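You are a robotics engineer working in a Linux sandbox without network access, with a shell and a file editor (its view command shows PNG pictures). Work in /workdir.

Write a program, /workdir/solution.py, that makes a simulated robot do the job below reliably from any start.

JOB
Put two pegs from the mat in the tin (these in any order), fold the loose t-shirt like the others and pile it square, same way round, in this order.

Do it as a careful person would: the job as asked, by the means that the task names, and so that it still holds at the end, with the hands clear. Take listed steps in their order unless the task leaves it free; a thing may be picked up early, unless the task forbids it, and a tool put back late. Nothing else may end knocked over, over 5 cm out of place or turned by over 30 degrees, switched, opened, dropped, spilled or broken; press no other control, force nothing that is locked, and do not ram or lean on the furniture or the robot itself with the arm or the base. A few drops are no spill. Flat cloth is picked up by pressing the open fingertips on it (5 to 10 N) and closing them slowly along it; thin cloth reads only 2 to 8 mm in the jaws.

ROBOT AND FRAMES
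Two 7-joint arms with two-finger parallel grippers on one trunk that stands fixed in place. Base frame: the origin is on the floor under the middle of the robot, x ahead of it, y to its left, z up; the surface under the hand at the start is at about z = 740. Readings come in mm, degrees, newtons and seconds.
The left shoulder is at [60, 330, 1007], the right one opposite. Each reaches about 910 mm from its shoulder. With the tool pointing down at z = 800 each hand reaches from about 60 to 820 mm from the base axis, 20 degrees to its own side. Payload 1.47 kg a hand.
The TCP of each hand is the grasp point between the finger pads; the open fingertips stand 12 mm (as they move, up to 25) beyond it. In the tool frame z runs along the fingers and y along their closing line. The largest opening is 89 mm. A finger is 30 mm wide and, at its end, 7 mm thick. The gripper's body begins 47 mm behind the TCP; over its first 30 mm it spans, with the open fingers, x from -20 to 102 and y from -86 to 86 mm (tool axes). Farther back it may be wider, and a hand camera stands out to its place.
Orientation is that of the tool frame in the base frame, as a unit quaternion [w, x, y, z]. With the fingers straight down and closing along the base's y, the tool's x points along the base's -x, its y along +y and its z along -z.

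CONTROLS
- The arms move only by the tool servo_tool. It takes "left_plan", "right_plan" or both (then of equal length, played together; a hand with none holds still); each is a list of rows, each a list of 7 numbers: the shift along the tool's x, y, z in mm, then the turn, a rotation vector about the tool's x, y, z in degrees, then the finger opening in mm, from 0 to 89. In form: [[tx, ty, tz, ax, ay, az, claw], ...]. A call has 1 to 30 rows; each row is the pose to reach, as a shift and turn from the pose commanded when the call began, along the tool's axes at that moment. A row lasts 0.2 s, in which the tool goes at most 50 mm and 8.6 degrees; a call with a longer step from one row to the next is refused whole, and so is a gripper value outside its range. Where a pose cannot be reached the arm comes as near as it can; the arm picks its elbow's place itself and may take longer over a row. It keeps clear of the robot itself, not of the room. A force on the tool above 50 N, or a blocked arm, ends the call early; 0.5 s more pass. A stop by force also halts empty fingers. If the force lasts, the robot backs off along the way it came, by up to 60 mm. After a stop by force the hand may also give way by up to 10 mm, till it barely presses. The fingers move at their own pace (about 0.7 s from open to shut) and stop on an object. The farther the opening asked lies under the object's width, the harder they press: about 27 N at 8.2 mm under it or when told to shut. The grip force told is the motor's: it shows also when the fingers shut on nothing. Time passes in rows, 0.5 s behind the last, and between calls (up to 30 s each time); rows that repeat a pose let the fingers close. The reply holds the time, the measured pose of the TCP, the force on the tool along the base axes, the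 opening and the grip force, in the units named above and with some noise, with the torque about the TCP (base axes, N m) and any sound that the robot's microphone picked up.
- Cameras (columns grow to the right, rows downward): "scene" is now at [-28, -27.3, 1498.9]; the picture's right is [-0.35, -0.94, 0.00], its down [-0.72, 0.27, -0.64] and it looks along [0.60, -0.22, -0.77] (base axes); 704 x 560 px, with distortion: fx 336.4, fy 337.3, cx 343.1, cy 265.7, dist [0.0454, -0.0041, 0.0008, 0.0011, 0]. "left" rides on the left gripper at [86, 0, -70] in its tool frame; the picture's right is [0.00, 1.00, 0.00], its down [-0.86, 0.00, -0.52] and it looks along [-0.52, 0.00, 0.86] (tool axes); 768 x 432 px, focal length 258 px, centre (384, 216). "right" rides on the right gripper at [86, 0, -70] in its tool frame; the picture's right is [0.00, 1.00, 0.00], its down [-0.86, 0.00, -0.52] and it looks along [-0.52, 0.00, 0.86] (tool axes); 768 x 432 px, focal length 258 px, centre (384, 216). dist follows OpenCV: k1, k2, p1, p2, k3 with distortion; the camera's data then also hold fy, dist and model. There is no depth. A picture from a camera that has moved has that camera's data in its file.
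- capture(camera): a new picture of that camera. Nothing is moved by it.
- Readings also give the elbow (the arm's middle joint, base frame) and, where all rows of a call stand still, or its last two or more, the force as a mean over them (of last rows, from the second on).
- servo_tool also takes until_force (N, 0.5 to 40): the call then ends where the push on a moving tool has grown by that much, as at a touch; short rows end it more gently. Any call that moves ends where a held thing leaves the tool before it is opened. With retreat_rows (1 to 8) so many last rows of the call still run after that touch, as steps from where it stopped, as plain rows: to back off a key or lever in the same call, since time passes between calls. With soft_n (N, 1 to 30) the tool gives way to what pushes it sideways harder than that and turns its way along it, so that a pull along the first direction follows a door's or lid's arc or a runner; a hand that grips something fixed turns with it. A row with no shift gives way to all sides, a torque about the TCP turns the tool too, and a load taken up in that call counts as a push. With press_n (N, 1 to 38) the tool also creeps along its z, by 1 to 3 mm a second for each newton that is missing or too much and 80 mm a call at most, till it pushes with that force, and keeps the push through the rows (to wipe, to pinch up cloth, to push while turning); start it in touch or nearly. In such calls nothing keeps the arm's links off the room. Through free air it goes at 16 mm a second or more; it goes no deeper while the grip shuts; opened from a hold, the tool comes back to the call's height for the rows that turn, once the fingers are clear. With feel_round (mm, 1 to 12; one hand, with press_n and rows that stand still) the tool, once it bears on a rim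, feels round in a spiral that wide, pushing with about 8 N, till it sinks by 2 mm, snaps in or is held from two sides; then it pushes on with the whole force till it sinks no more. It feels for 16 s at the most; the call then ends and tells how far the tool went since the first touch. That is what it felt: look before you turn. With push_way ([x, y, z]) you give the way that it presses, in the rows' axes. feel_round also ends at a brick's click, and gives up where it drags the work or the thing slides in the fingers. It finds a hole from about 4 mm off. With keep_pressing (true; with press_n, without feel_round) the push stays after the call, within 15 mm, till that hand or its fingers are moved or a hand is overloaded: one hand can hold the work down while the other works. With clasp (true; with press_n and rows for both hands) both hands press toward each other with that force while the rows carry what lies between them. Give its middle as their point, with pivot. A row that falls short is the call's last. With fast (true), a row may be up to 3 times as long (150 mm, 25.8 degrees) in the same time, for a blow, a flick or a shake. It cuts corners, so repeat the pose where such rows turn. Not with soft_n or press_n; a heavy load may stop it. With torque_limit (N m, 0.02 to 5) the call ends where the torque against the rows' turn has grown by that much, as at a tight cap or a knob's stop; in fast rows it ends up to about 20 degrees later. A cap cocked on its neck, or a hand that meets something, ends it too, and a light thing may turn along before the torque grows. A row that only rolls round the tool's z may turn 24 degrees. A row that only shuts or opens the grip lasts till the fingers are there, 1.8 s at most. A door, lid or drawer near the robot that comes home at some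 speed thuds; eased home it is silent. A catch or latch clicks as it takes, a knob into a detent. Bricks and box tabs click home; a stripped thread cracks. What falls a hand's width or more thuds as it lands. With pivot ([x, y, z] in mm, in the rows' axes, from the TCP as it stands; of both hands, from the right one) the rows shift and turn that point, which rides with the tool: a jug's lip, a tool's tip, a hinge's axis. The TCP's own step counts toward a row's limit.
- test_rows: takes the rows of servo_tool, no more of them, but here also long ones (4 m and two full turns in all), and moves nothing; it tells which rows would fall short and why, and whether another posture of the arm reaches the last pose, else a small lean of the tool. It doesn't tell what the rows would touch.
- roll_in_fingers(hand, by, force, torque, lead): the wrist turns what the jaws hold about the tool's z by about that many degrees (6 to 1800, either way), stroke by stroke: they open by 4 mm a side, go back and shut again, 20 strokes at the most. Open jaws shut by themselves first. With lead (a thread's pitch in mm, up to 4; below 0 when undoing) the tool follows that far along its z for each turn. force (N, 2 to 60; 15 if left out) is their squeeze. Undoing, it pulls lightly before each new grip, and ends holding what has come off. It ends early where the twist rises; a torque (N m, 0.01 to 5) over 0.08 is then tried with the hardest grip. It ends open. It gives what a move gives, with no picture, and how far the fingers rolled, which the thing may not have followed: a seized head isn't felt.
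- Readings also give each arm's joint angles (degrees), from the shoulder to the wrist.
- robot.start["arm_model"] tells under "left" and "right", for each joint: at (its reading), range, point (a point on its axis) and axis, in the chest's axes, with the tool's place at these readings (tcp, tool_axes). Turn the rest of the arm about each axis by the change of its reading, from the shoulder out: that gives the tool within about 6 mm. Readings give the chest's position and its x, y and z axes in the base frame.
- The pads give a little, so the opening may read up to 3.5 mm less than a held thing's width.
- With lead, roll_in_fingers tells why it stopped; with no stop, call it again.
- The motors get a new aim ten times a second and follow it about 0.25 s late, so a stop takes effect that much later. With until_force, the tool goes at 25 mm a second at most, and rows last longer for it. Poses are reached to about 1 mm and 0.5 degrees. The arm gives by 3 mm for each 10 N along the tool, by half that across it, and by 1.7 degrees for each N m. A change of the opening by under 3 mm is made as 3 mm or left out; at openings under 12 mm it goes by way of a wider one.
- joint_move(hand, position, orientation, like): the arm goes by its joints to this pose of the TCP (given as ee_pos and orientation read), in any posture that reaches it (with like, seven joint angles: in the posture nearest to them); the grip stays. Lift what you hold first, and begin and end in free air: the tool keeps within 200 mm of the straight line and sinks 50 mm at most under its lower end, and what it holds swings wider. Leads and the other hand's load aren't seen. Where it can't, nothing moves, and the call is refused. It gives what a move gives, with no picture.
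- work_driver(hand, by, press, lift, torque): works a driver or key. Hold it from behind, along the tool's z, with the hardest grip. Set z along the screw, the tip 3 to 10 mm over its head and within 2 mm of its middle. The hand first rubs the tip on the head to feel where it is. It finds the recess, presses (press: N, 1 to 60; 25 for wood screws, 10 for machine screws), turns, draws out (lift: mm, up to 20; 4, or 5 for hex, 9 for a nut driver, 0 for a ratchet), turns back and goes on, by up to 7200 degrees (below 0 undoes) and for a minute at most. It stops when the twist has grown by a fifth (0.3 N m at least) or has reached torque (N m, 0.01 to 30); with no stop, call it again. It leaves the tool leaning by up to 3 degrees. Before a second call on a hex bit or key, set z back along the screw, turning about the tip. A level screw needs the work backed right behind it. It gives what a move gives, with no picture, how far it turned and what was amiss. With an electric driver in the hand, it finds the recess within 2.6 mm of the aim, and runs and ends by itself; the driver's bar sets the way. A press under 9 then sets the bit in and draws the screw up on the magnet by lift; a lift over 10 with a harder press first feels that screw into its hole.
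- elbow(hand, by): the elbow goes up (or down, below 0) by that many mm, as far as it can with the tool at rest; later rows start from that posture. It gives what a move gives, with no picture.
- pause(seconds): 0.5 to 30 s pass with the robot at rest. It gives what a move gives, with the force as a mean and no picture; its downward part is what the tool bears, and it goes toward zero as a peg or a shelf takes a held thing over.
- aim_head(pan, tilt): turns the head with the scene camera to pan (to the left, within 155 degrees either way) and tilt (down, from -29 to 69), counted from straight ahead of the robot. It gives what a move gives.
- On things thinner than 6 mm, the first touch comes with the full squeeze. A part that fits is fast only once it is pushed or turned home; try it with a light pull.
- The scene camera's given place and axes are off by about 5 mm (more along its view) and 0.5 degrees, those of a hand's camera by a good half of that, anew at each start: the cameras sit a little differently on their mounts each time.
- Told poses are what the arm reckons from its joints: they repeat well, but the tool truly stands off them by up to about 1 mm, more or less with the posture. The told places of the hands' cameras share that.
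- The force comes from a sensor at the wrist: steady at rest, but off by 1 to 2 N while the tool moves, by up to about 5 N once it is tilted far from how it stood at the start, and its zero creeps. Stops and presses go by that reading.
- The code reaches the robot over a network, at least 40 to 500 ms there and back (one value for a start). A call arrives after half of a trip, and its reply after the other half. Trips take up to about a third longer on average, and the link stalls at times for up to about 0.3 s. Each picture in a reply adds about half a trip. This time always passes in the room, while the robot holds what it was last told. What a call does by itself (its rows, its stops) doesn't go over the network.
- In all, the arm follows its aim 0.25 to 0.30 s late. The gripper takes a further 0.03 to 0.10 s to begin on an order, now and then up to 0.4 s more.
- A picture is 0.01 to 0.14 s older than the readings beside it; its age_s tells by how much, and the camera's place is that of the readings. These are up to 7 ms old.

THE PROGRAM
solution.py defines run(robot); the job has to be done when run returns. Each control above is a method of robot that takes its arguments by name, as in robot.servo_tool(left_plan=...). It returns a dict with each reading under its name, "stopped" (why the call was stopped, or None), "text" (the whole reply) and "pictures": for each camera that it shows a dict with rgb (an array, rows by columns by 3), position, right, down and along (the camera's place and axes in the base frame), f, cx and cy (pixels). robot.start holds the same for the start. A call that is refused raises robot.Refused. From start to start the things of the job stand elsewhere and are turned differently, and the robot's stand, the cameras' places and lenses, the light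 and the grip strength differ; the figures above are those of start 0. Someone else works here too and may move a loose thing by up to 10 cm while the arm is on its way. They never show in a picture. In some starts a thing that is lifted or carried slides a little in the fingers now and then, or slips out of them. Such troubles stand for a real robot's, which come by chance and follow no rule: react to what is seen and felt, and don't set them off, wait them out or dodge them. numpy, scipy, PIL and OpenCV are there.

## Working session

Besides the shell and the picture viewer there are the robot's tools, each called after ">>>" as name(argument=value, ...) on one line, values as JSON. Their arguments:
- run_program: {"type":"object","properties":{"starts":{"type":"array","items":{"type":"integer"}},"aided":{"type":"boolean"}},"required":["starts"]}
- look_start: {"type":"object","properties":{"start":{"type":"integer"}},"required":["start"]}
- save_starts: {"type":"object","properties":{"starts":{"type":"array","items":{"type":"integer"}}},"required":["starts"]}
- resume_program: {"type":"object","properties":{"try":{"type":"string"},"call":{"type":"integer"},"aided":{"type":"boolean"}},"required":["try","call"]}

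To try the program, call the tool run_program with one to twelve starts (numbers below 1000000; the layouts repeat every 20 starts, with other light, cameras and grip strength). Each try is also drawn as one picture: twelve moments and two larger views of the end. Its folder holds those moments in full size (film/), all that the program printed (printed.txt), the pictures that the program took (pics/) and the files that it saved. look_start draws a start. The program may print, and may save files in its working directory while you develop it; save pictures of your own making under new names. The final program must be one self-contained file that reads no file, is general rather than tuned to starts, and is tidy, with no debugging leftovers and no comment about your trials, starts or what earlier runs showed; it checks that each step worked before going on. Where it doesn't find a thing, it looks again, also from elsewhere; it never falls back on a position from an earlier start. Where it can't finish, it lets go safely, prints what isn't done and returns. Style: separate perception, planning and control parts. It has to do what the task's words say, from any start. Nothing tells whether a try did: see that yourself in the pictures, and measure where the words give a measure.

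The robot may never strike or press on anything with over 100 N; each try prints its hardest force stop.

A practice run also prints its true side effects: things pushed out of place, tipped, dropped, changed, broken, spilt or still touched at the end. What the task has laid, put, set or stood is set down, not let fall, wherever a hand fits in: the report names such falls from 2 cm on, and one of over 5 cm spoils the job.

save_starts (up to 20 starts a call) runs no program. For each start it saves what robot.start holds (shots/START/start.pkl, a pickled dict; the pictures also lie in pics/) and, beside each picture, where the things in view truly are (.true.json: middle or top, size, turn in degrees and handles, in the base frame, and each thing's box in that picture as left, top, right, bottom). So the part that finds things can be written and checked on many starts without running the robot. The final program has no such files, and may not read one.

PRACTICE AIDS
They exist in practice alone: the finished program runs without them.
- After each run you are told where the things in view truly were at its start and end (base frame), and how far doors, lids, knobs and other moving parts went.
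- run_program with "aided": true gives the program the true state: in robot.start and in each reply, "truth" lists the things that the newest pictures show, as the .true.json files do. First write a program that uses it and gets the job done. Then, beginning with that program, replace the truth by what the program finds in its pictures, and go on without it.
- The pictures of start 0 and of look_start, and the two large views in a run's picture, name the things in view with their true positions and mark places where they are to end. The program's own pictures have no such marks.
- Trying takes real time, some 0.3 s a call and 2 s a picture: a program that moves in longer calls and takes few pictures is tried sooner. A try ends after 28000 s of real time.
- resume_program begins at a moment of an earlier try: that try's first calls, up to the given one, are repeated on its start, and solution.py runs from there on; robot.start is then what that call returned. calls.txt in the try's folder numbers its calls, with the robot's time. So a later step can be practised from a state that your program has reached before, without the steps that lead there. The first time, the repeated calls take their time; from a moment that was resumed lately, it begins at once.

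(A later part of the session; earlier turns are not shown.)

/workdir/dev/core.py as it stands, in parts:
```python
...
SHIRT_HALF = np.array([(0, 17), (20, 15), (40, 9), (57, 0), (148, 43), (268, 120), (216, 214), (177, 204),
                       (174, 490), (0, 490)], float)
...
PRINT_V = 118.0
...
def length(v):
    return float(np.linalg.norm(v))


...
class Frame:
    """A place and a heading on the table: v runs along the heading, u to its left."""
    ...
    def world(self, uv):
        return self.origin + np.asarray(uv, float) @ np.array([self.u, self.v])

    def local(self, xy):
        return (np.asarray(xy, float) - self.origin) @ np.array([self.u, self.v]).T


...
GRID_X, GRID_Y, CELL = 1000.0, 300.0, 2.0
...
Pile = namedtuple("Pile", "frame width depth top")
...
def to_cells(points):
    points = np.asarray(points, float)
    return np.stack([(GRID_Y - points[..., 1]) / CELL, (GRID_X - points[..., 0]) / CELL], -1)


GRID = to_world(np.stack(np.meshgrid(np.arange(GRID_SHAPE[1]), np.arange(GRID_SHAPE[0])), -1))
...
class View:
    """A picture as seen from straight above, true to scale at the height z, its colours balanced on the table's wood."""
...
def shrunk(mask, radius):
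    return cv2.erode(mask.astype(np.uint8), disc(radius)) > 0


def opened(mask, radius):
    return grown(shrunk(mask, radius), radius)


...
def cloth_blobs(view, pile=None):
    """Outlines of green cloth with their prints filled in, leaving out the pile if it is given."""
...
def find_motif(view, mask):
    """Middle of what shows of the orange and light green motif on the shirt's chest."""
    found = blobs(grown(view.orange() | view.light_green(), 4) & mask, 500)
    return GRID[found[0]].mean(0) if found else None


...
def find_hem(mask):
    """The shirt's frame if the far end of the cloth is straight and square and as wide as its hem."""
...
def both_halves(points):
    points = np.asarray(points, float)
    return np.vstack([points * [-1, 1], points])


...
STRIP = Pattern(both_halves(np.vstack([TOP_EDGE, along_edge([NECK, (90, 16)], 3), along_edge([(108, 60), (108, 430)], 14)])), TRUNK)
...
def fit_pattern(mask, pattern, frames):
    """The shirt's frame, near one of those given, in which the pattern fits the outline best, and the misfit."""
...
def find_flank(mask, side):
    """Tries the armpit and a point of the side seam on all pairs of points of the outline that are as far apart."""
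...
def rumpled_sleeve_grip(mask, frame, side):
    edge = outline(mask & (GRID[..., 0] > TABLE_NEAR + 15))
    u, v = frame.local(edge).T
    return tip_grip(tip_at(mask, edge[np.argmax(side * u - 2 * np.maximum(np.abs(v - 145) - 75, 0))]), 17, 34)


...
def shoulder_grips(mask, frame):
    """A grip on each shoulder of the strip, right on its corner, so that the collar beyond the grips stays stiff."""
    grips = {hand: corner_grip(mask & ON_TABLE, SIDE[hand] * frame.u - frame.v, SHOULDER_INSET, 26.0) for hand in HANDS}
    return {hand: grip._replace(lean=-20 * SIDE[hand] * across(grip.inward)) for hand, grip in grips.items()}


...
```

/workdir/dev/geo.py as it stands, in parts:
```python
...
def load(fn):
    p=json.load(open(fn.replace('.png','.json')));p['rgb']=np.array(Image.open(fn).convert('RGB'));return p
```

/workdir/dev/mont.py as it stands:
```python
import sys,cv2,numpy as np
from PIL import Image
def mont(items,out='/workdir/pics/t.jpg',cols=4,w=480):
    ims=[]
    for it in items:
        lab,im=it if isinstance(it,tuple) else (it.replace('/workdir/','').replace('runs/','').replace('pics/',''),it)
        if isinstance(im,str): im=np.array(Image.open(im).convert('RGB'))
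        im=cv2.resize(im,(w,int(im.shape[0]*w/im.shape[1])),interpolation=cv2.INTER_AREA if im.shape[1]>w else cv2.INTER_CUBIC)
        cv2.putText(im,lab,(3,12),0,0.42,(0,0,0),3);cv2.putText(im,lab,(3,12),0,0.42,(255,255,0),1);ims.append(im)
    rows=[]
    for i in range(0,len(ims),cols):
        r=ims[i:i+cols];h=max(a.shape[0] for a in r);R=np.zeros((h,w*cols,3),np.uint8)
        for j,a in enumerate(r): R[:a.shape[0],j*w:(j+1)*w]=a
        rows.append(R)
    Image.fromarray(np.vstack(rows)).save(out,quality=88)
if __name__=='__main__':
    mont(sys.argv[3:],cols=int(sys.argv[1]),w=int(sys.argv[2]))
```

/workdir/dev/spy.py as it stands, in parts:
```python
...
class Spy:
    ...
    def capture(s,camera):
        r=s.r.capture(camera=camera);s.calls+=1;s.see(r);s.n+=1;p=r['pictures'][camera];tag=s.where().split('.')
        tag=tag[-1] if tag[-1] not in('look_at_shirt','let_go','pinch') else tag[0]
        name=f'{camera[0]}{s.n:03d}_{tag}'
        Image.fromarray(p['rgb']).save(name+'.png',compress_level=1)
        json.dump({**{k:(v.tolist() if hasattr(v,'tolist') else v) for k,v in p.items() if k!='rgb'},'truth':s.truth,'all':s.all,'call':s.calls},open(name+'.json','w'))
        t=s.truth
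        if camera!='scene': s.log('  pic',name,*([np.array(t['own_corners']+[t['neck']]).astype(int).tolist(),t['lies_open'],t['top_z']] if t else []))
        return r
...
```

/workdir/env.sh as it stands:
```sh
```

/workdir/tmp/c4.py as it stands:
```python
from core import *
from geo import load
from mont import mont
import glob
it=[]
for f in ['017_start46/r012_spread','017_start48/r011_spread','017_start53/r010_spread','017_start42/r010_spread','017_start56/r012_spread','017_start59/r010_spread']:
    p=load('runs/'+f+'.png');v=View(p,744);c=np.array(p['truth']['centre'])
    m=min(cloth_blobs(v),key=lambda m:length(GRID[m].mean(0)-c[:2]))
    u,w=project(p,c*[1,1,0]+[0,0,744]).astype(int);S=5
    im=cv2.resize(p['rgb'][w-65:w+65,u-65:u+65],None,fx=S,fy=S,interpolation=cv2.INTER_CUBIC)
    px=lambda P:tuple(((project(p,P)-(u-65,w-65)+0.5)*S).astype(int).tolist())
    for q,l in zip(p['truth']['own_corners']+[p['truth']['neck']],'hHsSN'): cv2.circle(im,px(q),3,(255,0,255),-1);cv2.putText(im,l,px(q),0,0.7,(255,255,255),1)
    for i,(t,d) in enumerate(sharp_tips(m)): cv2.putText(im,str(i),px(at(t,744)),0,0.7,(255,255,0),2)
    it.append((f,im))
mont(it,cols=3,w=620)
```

```bash
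cd /workdir; . ./env.sh; python3 tmp/c4.py
```

```text
(no output)
```

View /workdir/pics/t.jpg

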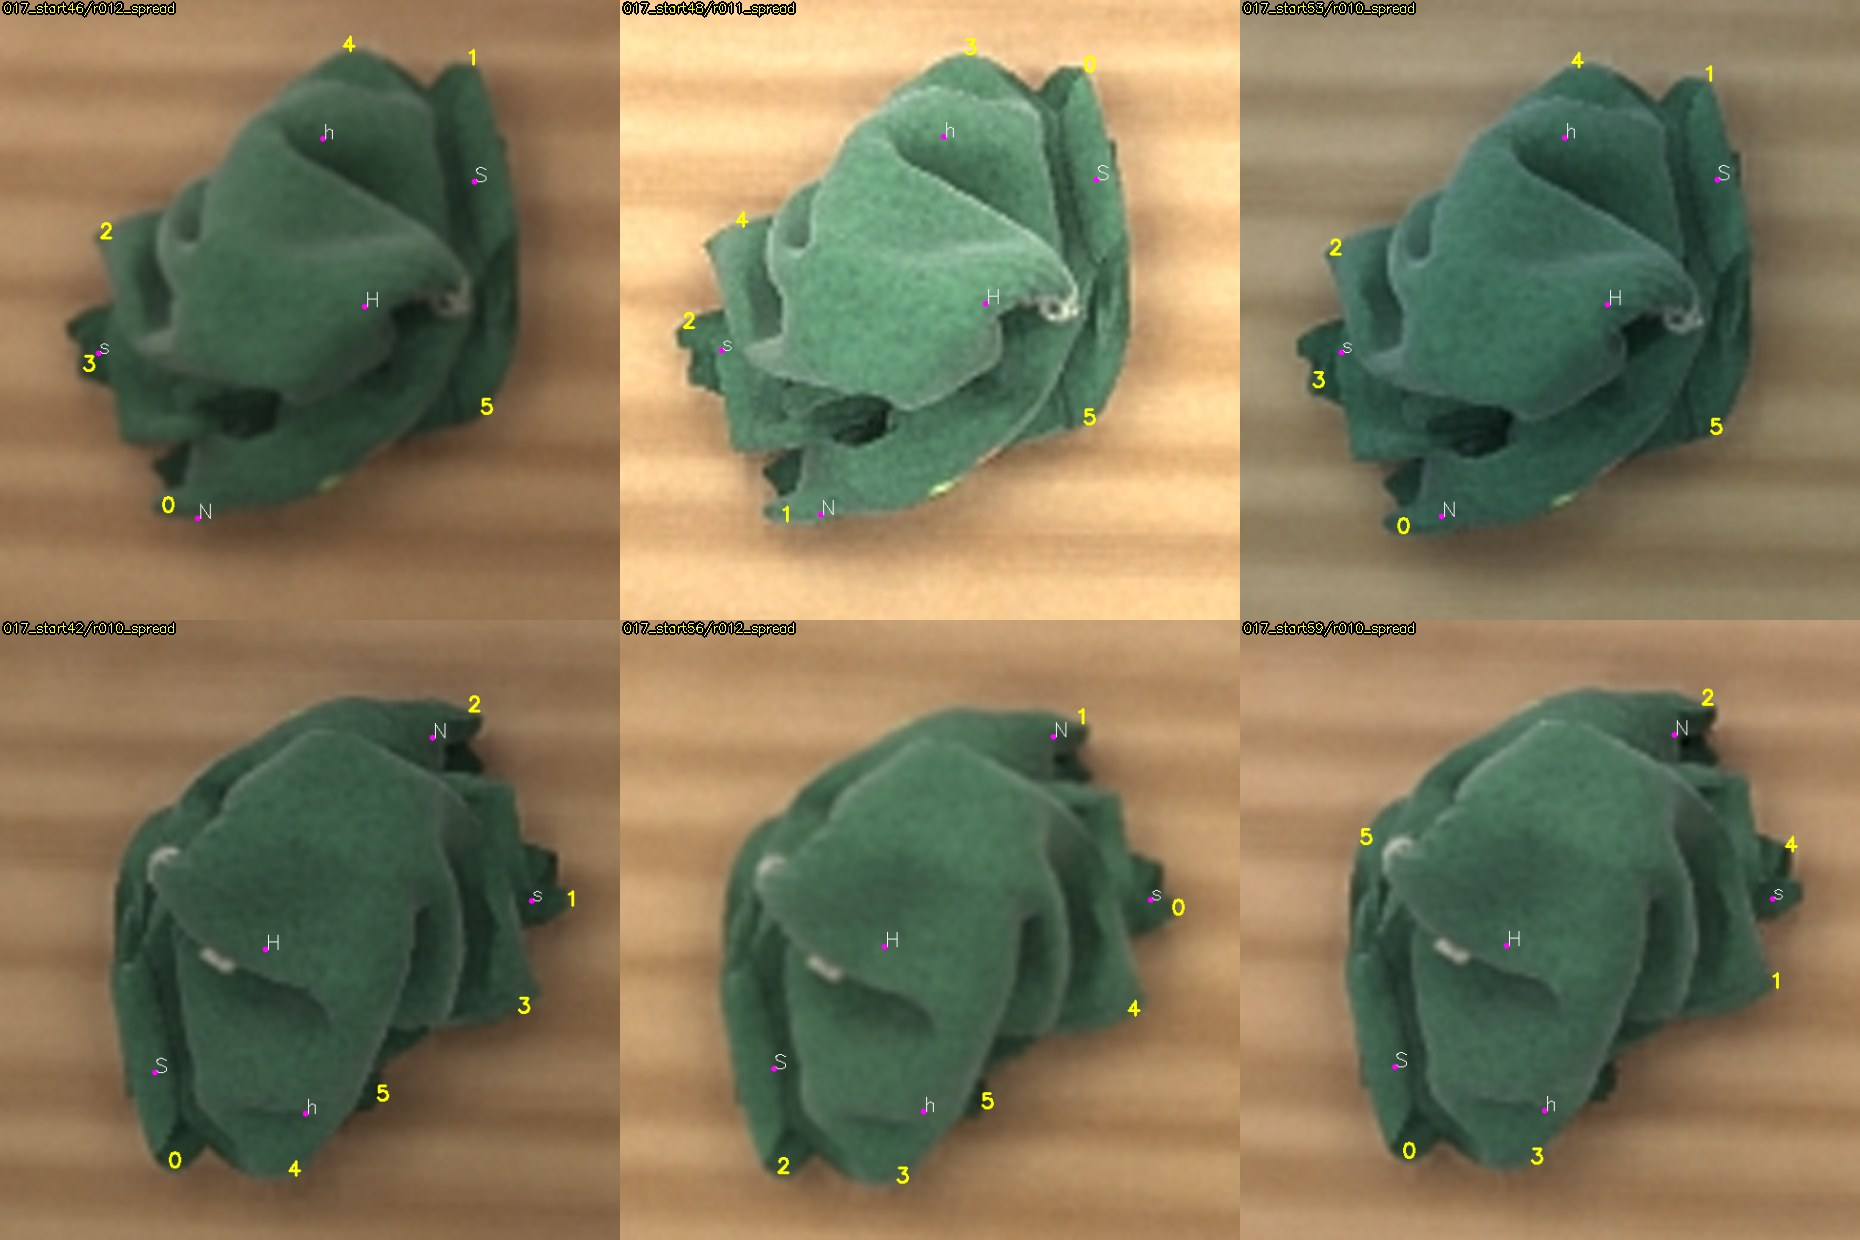

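```bash
cd /workdir; . ./env.sh; cat > tmp/c5.py <<'E'
from core import *
from geo import load
import glob
def under_end(view,mask,R=22,r=16):
    core_=shrunk(mask,2)
    shade=np.clip(1-view.g/np.median(view.g[mask]),0,None)
    w=(shade*(core_&~opened(mask,R))).astype(np.float32)
    sc=cv2.GaussianBlur(w,(0,0),r/CELL/2)
    i=np.unravel_index(sc.argmax(),sc.shape);p=GRID[i]
    far=np.linalg.norm(GRID-p,axis=2)>35
    return p,sc.max()/max(sc[far].max(),1e-9)
if __name__=='__main__':
  P=[]
  for d in sorted(glob.glob('runs/008*')+glob.glob('runs/016*')+glob.glob('runs/017*')):
    fs=sorted(glob.glob(d+'/r*_spread.png'))
    if not fs: continue
    p=load(fs[0]);v=View(p,744);c=np.array(p['truth']['centre'])
    m=min(cloth_blobs(v),key=lambda m:length(GRID[m].mean(0)-c[:2]));P.append((d,p,v,m))
  for R,r in((16,16),(22,16),(30,16),(30,22),(40,22)):
    o=[]
    for d,p,v,m in P:
        q,ratio=under_end(v,m,R,r);s=np.array(p['truth']['own_corners'][2][:2]);e=q-s
        o.append((length(e),ratio,e*np.sign(s[1]+375)))
    print(R,r,sum(a<15 for a,_,_ in o),len(o),' '.join(f'{b:.1f}' if a<15 else 'X' for a,b,_ in o),np.median([e for _,_,e in o],0))
E
python3 tmp/c5.py
```

```text
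16 16 6 32 X X X X X 1.4 1.1 X 1.1 X 1.1 X X X X X X X X X X X X X X 2.3 X X 1.1 X X X [ 115.5 -161. ]
22 16 5 32 X X X X X 1.2 X 1.2 X X X X X X X X X X X X X X X X 1.2 X X X 1.1 1.3 X X [ 115. -161.]
30 16 23 32 1.4 1.4 1.6 1.1 X 1.1 1.3 1.7 X 1.2 1.1 X X 1.1 X X 1.0 1.5 1.4 X 1.4 1.2 1.2 X 1.6 X 1.1 1.1 1.4 1.2 1.4 1.0 [-1.  3.]
30 22 24 32 1.6 1.5 1.8 1.1 X 1.1 1.4 1.9 X 1.3 1.1 X 1.0 1.2 X X 1.2 1.7 1.6 X 1.6 1.3 1.3 X 1.8 X 1.2 1.1 1.5 1.2 1.5 1.1 [-2.  3.]
40 22 20 32 1.7 2.4 2.3 X X X 2.0 2.5 X 1.7 1.1 1.2 1.2 1.9 X X X 1.7 1.1 X 1.4 1.1 1.3 X 2.1 X 1.2 X 1.9 X 1.9 1.8 [-4.5  1. ]
```

```bash
cd /workdir; . ./env.sh; cat > tmp/c6.py <<'E'
from core import *
from geo import load
import glob,itertools
from mont import mont
P=[]
for d in sorted(glob.glob('runs/008*')+glob.glob('runs/016*')+glob.glob('runs/017*')):
    fs=sorted(glob.glob(d+'/r*_spread.png'))
    if not fs: continue
    p=load(fs[0]);v=View(p,744);c=np.array(p['truth']['centre'])
    m=min(cloth_blobs(v),key=lambda m:length(GRID[m].mean(0)-c[:2]));P.append((d,p,v,m))
def score(v,m,R,r,pw,thr):
    sl=(slice(170,290),slice(280,400))
    mm=m[sl].astype(np.float32);g=v.g[sl]
    shade=np.clip(thr-g/np.median(g[m[sl]]),0,None)*shrunk(m[sl],2)
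    fill=cv2.GaussianBlur(mm,(0,0),R/CELL)
    sc=cv2.GaussianBlur((shade*(1-fill)**pw).astype(np.float32),(0,0),r/CELL)
    i=np.unravel_index(sc.argmax(),sc.shape);q=GRID[sl][i]
    far=np.linalg.norm(GRID[sl]-q,axis=2)>35
    return q,sc.max()/max(sc[far].max(),1e-9)
res=[]
for a in itertools.product((8,12,18,26),(6,9,12),(2,3,5),(0.8,0.9,1.0)):
    o=[]
    for d,p,v,m in P:
        q,ratio=score(v,m,*a);s=np.array(p['truth']['own_corners'][2][:2]);e=q-s
        o.append((length(e),ratio,e*np.sign(s[1]+375)))
    res.append((sum(x<18 for x,_,_ in o),np.median([b for x,b,_ in o]),a,' '.join(f'{b:.1f}' if x<18 else 'X' for x,b,_ in o),np.median([e for _,_,e in o],0)))
for r in sorted(res,key=lambda r:(-r[0],-r[1]))[:8]: print(*r)
E
python3 tmp/c6.py
```

```text
28 1.4692962 (12, 12, 5, 1.0) 1.1 1.5 1.2 1.6 1.5 2.9 1.5 1.5 1.6 1.2 1.9 X 1.6 1.9 1.0 1.0 1.1 1.2 1.7 2.2 1.5 1.1 1.5 X 1.4 X 2.2 1.5 2.1 X 1.5 1.2 [-1.  5.]
27 1.2816579 (8, 12, 3, 1.0) 1.0 1.3 1.1 1.3 1.6 1.7 1.4 1.3 1.2 1.1 1.4 1.0 1.1 1.6 X X 1.1 1.1 1.7 1.6 1.2 1.2 1.2 X 1.3 X 1.6 1.5 1.6 X 1.2 1.1 [-1.5  5. ]
26 1.3307197 (18, 12, 5, 1.0) 1.1 1.5 1.2 1.3 1.1 2.3 1.5 1.5 1.2 1.1 1.5 X 1.4 1.8 1.1 X X 1.2 1.3 2.0 1.3 X 1.4 1.0 1.4 X 1.4 1.5 2.0 X 1.4 1.2 [-2.5  3. ]
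26 1.3245854 (8, 12, 5, 1.0) X 1.3 1.0 1.7 1.8 2.7 1.4 1.3 1.6 1.1 2.1 1.1 1.2 1.6 X X 1.3 1.1 2.0 2.3 1.5 1.2 1.3 X 1.2 X 2.7 1.4 1.7 X 1.3 1.0 [0.5 5. ]
26 1.3136351 (12, 12, 3, 1.0) 1.1 1.4 1.2 1.3 1.4 2.1 1.4 1.4 1.2 1.1 1.4 X 1.3 1.6 X X 1.0 1.1 1.6 1.6 1.2 1.2 1.3 X 1.4 X 1.6 1.6 1.8 X 1.3 1.2 [-2.  3.]
25 1.4738731 (12, 12, 5, 0.9) 1.0 1.5 1.2 1.4 1.5 3.3 1.6 1.7 1.2 1.1 1.7 X 1.3 1.9 X X X 1.2 2.0 2.2 1.0 1.1 1.3 X 1.5 X 2.5 1.6 2.3 X 1.4 1.1 [-2.5  4. ]
25 1.3254831 (18, 9, 5, 1.0) 1.1 1.4 1.2 1.3 1.0 2.3 1.4 1.5 1.3 1.1 1.5 X 1.3 1.6 1.0 X X 1.1 1.2 2.0 1.2 X 1.3 X 1.4 X 1.3 1.4 2.0 X 1.3 1.2 [-1.5  3. ]
25 1.2751749 (12, 9, 3, 1.0) 1.0 1.3 1.2 1.3 1.3 2.1 1.3 1.4 1.2 1.0 1.4 X 1.3 1.5 X X X 1.1 1.5 1.6 1.2 1.1 1.2 X 1.3 X 1.5 1.4 1.7 X 1.3 1.1 [-2.  3.]
```

```bash
cd /workdir; . ./env.sh; grep -n "fold_in_half\|shoulder_grips\|slide_cloth" -A0 runs/017_start53/log.txt | cut -c1-250 | head; tail -n 32 runs/017_start53/log.txt | head -12 | cut -c1-250; for s in 50 56 59; do grep -A6 "shoulder_grips" runs/017_start$s/log.txt | cut -c1-230; done; python3 - <<'E'
from core import *
from geo import load
from mont import mont
import glob
it=[]
for s in (50,53,56,59):
    f=sorted(glob.glob(f'runs/017_start{s}/r*fold_*.png'))[-1];p=load(f);v=View(p,748)
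    m=min(cloth_blobs(v),key=lambda m:length(GRID[m].mean(0)-(500,-340)))
    fr=fit_pattern(m,STRIP,[Frame((x,y),0) for x in (260,280,300) for y in (-360,-340,-320)]).frame
    im=cv2.resize(v.rgb[280:385,235:405],None,fx=4,fy=4,interpolation=cv2.INTER_CUBIC)
    px=lambda P:tuple(((to_cells(P)-(235,280)+0.5)*4).astype(int).tolist())
    for g in shoulder_grips(m,fr).values():
        cv2.line(im,px(g.spot-13*g.inward),px(g.spot+13*g.inward),(255,0,255),2)
        print(s,fr.local(g.spot).round(),fr.origin.round())
    for q in both_halves(SHIRT_HALF): cv2.circle(im,px(fr.world(q)),2,(255,255,0),-1)
    it.append((f,im))
mont(it,cols=2,w=680)
E
```

```text
199:[4520|405.2|c171] fold_in_half.slide_cloth 5 fast r [713,-344,843] gap 89.0 F [-0.3,0.1,0.5] q [-9,44,11,75,-8,62,3]; 
200:[4534|407.4|c172] fold_in_half.slide_cloth 2 r [714,-346,774] gap 89.0 F [-0.3,0.1,0.4] q [-8,49,10,77,-9,54,4]; 
201:[4567|410.2|c173] slide_cloth.press 9 press_n r [733,-345,758] gap 89.3 F [-2.0,-0.2,4.8] q [-7,55,9,69,-9,56,4]; 
202:[4581|411.8|c174] fold_in_half.slide_cloth 2 r [731,-346,841] gap 89.0 F [-0.2,0.2,0.5] q [-7,49,10,67,-8,66,2]; 
203:[4583|414.1|c175] fold_in_half.look_at_shirt 6 fast l [401,90,1001] gap 89.0 F [0.1,0.1,0.0] q [28,-12,7,124,1,68,-11]; r [380,-400,1200] gap 89.0 F [0.0,-1.3,0.6] q [-18,-49,0,129,9,70,-19]; 
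204:[4585|414.1|c176]   pic r054_fold_in_half [[754, -252, 762], [707, -412, 768], [354, -449, 750], [366, -355, 755], [286, -384, 742]] 0.56 771.0
205:[4585|414.1|c176]   = shoulder_grips {left:([305.3, -275.8],[0.8, -0.7],26.0,[-13.1, -15.1]),right:([301.2, -465.6],[0.7, 0.8],26.0,[-15.1, 13.1])}
--
218:    self.fold_in_half(*self.fold_sides(*self.spread()))
--
[4520|405.2|c171] fold_in_half.slide_cloth 5 fast r [713,-344,843] gap 89.0 F [-0.3,0.1,0.5] q [-9,44,11,75,-8,62,3]; 
[4534|407.4|c172] fold_in_half.slide_cloth 2 r [714,-346,774] gap 89.0 F [-0.3,0.1,0.4] q [-8,49,10,77,-9,54,4]; 
[4567|410.2|c173] slide_cloth.press 9 press_n r [733,-345,758] gap 89.3 F [-2.0,-0.2,4.8] q [-7,55,9,69,-9,56,4]; 
[4581|411.8|c174] fold_in_half.slide_cloth 2 r [731,-346,841] gap 89.0 F [-0.2,0.2,0.5] q [-7,49,10,67,-8,66,2]; 
[4583|414.1|c175] fold_in_half.look_at_shirt 6 fast l [401,90,1001] gap 89.0 F [0.1,0.1,0.0] q [28,-12,7,124,1,68,-11]; r [380,-400,1200] gap 89.0 F [0.0,-1.3,0.6] q [-18,-49,0,129,9,70,-19]; 
[4585|414.1|c176]   pic r054_fold_in_half [[754, -252, 762], [707, -412, 768], [354, -449, 750], [366, -355, 755], [286, -384, 742]] 0.56 771.0
[4585|414.1|c176]   = shoulder_grips {left:([305.3, -275.8],[0.8, -0.7],26.0,[-13.1, -15.1]),right:([301.2, -465.6],[0.7, 0.8],26.0,[-15.1, 13.1])}
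[4588|417.4|c177] pinch.pinch 6 fast l [305,-277,846] gap 26.2 F [-0.2,-0.5,-0.1] q [53,38,13,87,15,48,103]; r [301,-465,846] gap 25.6 F [-0.3,1.1,0.2] q [-30,-10,-1,148,4,62,7]; 
[4594|419.0|c178] pinch.pinch 3 l [306,-275,775] gap 26.2 F [0.0,-0.2,-0.2] q [54,45,12,89,15,41,100]; r [301,-465,775] gap 25.6 F [-0.2,1.0,0.4] q [-30,1,-2,151,5,48,6]; 
[4625|421.9|c179] pinch.press 7 press_n l [317,-286,772] gap 0.0 F [0.1,-0.6,6.6] q [54,48,12,85,15,41,100]; 
[4625|421.9|c179] ALL [('peg', [606.0, -109.0, 760.0], -87.0), ('tin', None, -89.0), ('peg', [566.0, -113.0, 760.0], -86.0), ('green t-s', [502.0, -369.0, 747.0], None), ('mat', [522.0, -111.0, 744.0], -89.0), ('tin', [591.0, -109.0, 768.0], -89.0), 
[4625|421.9|c179] Traceback (most recent call last):
[4051|332.8|c175]   = shoulder_grips {left:([310.5, -265.2],[0.7, -0.7],26.0,[-13.9, -14.4]),right:([314.2, -431.3],[0.7, 0.7],26.0,[-14.4, 13.9])}
[4055|335.9|c176] pinch.pinch 6 fast l [309,-264,844] gap 25.9 F [-0.3,-0.7,-0.4] q [46,39,20,89,9,48,102]; r [315,-430,845] gap 25.5 F [0.7,0.2,0.1] q [-40,-12,14,149,10,62,11]; 
[4062|337.3|c177] pinch.pinch 3 l [310,-265,775] gap 25.9 F [0.0,-0.4,-0.5] q [47,45,19,90,8,41,100]; r [315,-432,775] gap 25.5 F [0.7,0.3,0.6] q [-40,0,14,152,9,47,11]; 
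[4090|339.4|c178] pinch.press 7 press_n l [320,-275,770] gap 2.4 F [-0.7,0.8,6.5] q [48,48,19,86,8,42,100]; 
[4119|341.5|c179] pinch.press 7 press_n r [324,-423,771] gap 3.5 F [-0.1,-1.1,5.6] q [-38,2,14,151,9,46,13]; 
[4119|341.5|c179]   = left_reach 670.0
[4150|344.0|c180] fold_in_half 5 l [249,-272,780] gap 2.4 F [0.7,-0.5,-0.2] q [61,36,11,108,3,18,113]; r [253,-426,784] gap 3.1 F [0.8,0.2,0.0] q [-44,-17,6,169,25,44,-14]; 
[4005|334.9|c183]   = shoulder_grips {left:([314.7, -277.0],[0.8, -0.6],26.0,[-13.0, -15.2]),right:([317.9, -448.7],[0.6, 0.8],26.0,[-15.2, 13.0])}
[4008|336.9|c184] pinch.pinch 6 fast l [313,-276,844] gap 25.7 F [0.2,-0.4,0.1] q [46,41,22,86,6,48,107]; r [317,-450,845] gap 26.4 F [0.4,-0.1,0.1] q [36,-19,-64,146,-13,63,25]; 
[4016|338.2|c185] pinch.pinch 3 l [316,-277,775] gap 25.7 F [-0.2,-0.3,0.6] q [47,47,20,87,6,41,105]; r [319,-449,776] gap 26.4 F [0.0,0.0,0.6] q [47,8,-73,149,16,49,0]; 
[4041|340.2|c186] pinch.press 7 press_n l [325,-287,772] gap 4.0 F [-1.3,0.9,7.0] q [48,50,20,83,6,42,105]; 
[4062|342.2|c187] pinch.press 7 press_n r [328,-440,770] gap 1.9 F [-2.1,-1.8,10.9] q [45,11,-69,148,21,49,-1]; 
[4062|342.2|c187]   = left_reach 685.0
[4085|343.8|c188] fold_in_half 5 l [268,-287,780] gap 2.5 F [0.5,0.0,1.0] q [59,39,12,102,0,21,117]; r [269,-446,785] gap 1.9 F [0.3,-0.2,0.0] q [17,-25,-65,164,-12,41,8]; 
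[3285|300.1|c171]   = shoulder_grips {left:([312.5, -279.0],[0.7, -0.7],26.0,[-13.6, -14.6]),right:([317.0, -453.8],[0.7, 0.7],26.0,[-14.6, 13.6])}
[3288|302.1|c172] pinch.pinch 6 fast l [311,-279,843] gap 25.9 F [-0.1,0.6,-0.1] q [51,40,15,85,12,50,102]; r [317,-452,845] gap 26.2 F [-0.1,0.7,0.1] q [-102,-27,72,145,30,69,-11]; 
[3301|304.2|c173] pinch.pinch 3 l [313,-278,777] gap 25.9 F [0.1,0.4,0.5] q [51,47,15,86,12,42,100]; r [318,-455,776] gap 26.2 F [-0.6,0.1,-0.1] q [-126,-18,100,148,29,54,-9]; 
[3323|306.2|c174] pinch.press 7 press_n l [323,-289,772] gap 4.5 F [-1.4,1.7,7.4] q [51,50,15,81,11,44,100]; 
[3367|308.2|c175] pinch.press 7 press_n r [326,-446,770] gap 3.5 F [-1.9,-0.7,7.6] q [-129,-20,104,147,31,53,-8]; 
[3367|308.2|c175]   = left_reach 665.0
[3400|309.9|c176] fold_in_half 5 l [250,-288,781] gap 3.8 F [0.4,0.1,0.2] q [65,38,7,104,7,20,112]; r [253,-451,784] gap 3.5 F [-0.2,0.1,-0.3] q [-96,-23,58,164,44,54,-34]; 
50 [82. 30.] [ 282. -348.]
50 [-84.  31.] [ 282. -348.]
53 [99. 46.] [ 267. -378.]
53 [-90.  28.] [ 267. -378.]
56 [96. 33.] [ 290. -375.]
56 [-75.  22.] [ 290. -375.]
59 [94. 31.] [ 285. -374.]
59 [-81.  29.] [ 285. -374.]
```

View /workdir/pics/t.jpg

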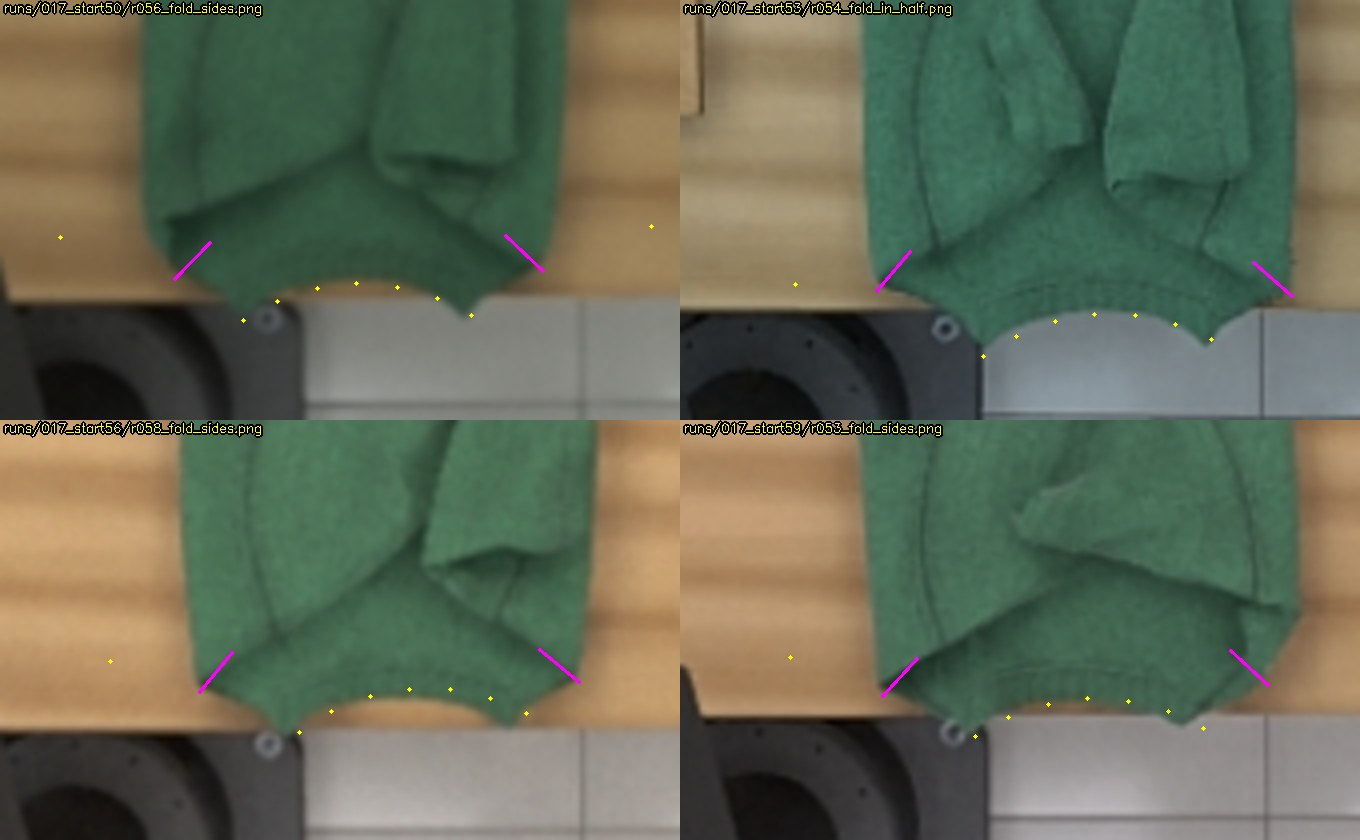

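```bash
cd /workdir; . ./env.sh; cp -r parts tmp/parts_v6; cat > tmp/c7.py <<'E'
from core import *
from geo import load
from mont import mont
import glob,json
it=[]
for f in sorted(glob.glob('runs/01[67]*/r*_spread.png')):
    p=load(f);v=View(p,744);t=p['truth']
    if t['lies_open']<0.4: continue
    pl=[a for a in p['all'] if a['name'].startswith('folded')]
    pile=Pile(Frame(pl[0]['centre'][:2],pl[0]['yaw']+90),215,244,789) if pl else None
    m=cloth_blobs(v,pile)[0]
    if find_hem(m): continue
    fits={s:find_flank(m,s) for s in(1,-1)};seen=min(fits,key=lambda s:fits[s].error);fr,e=fits[seen]
    if not 3.8<e<7.5: continue
    mo=find_motif(v,m)
    if mo is None: continue
    im=cv2.resize(v.rgb[180:390,190:490],None,fx=1.6,fy=1.6,interpolation=cv2.INTER_CUBIC)
    px=lambda P:tuple(((to_cells(P[:2])-(190,180)+0.5)*1.6).astype(int).tolist())
    cv2.polylines(im,[np.array([px(fr.world(q)) for q in np.vstack([SHIRT_HALF,(SHIRT_HALF*[-1,1])[::-1]])])],True,(255,255,0),1)
    for s in(1,-1): cv2.circle(im,px(rumpled_sleeve_grip(m,fr,s).spot),5,(255,0,0) if s==seen else (0,0,255),2)
    for q,l in zip(t['own_corners'],'hHsS'): cv2.putText(im,l,px(np.array(q)),0,0.5,(255,255,255),1)
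    it.append((f'{f[5:8]}:{f[14:16]}:{f[18:21]} seen{seen} e{e:.1f} m{length(fr.local(mo)-(0,PRINT_V)):.0f}',im))
print(len(it));mont(it,cols=5,w=390)
E
python3 tmp/c7.py
```

```text
20
```

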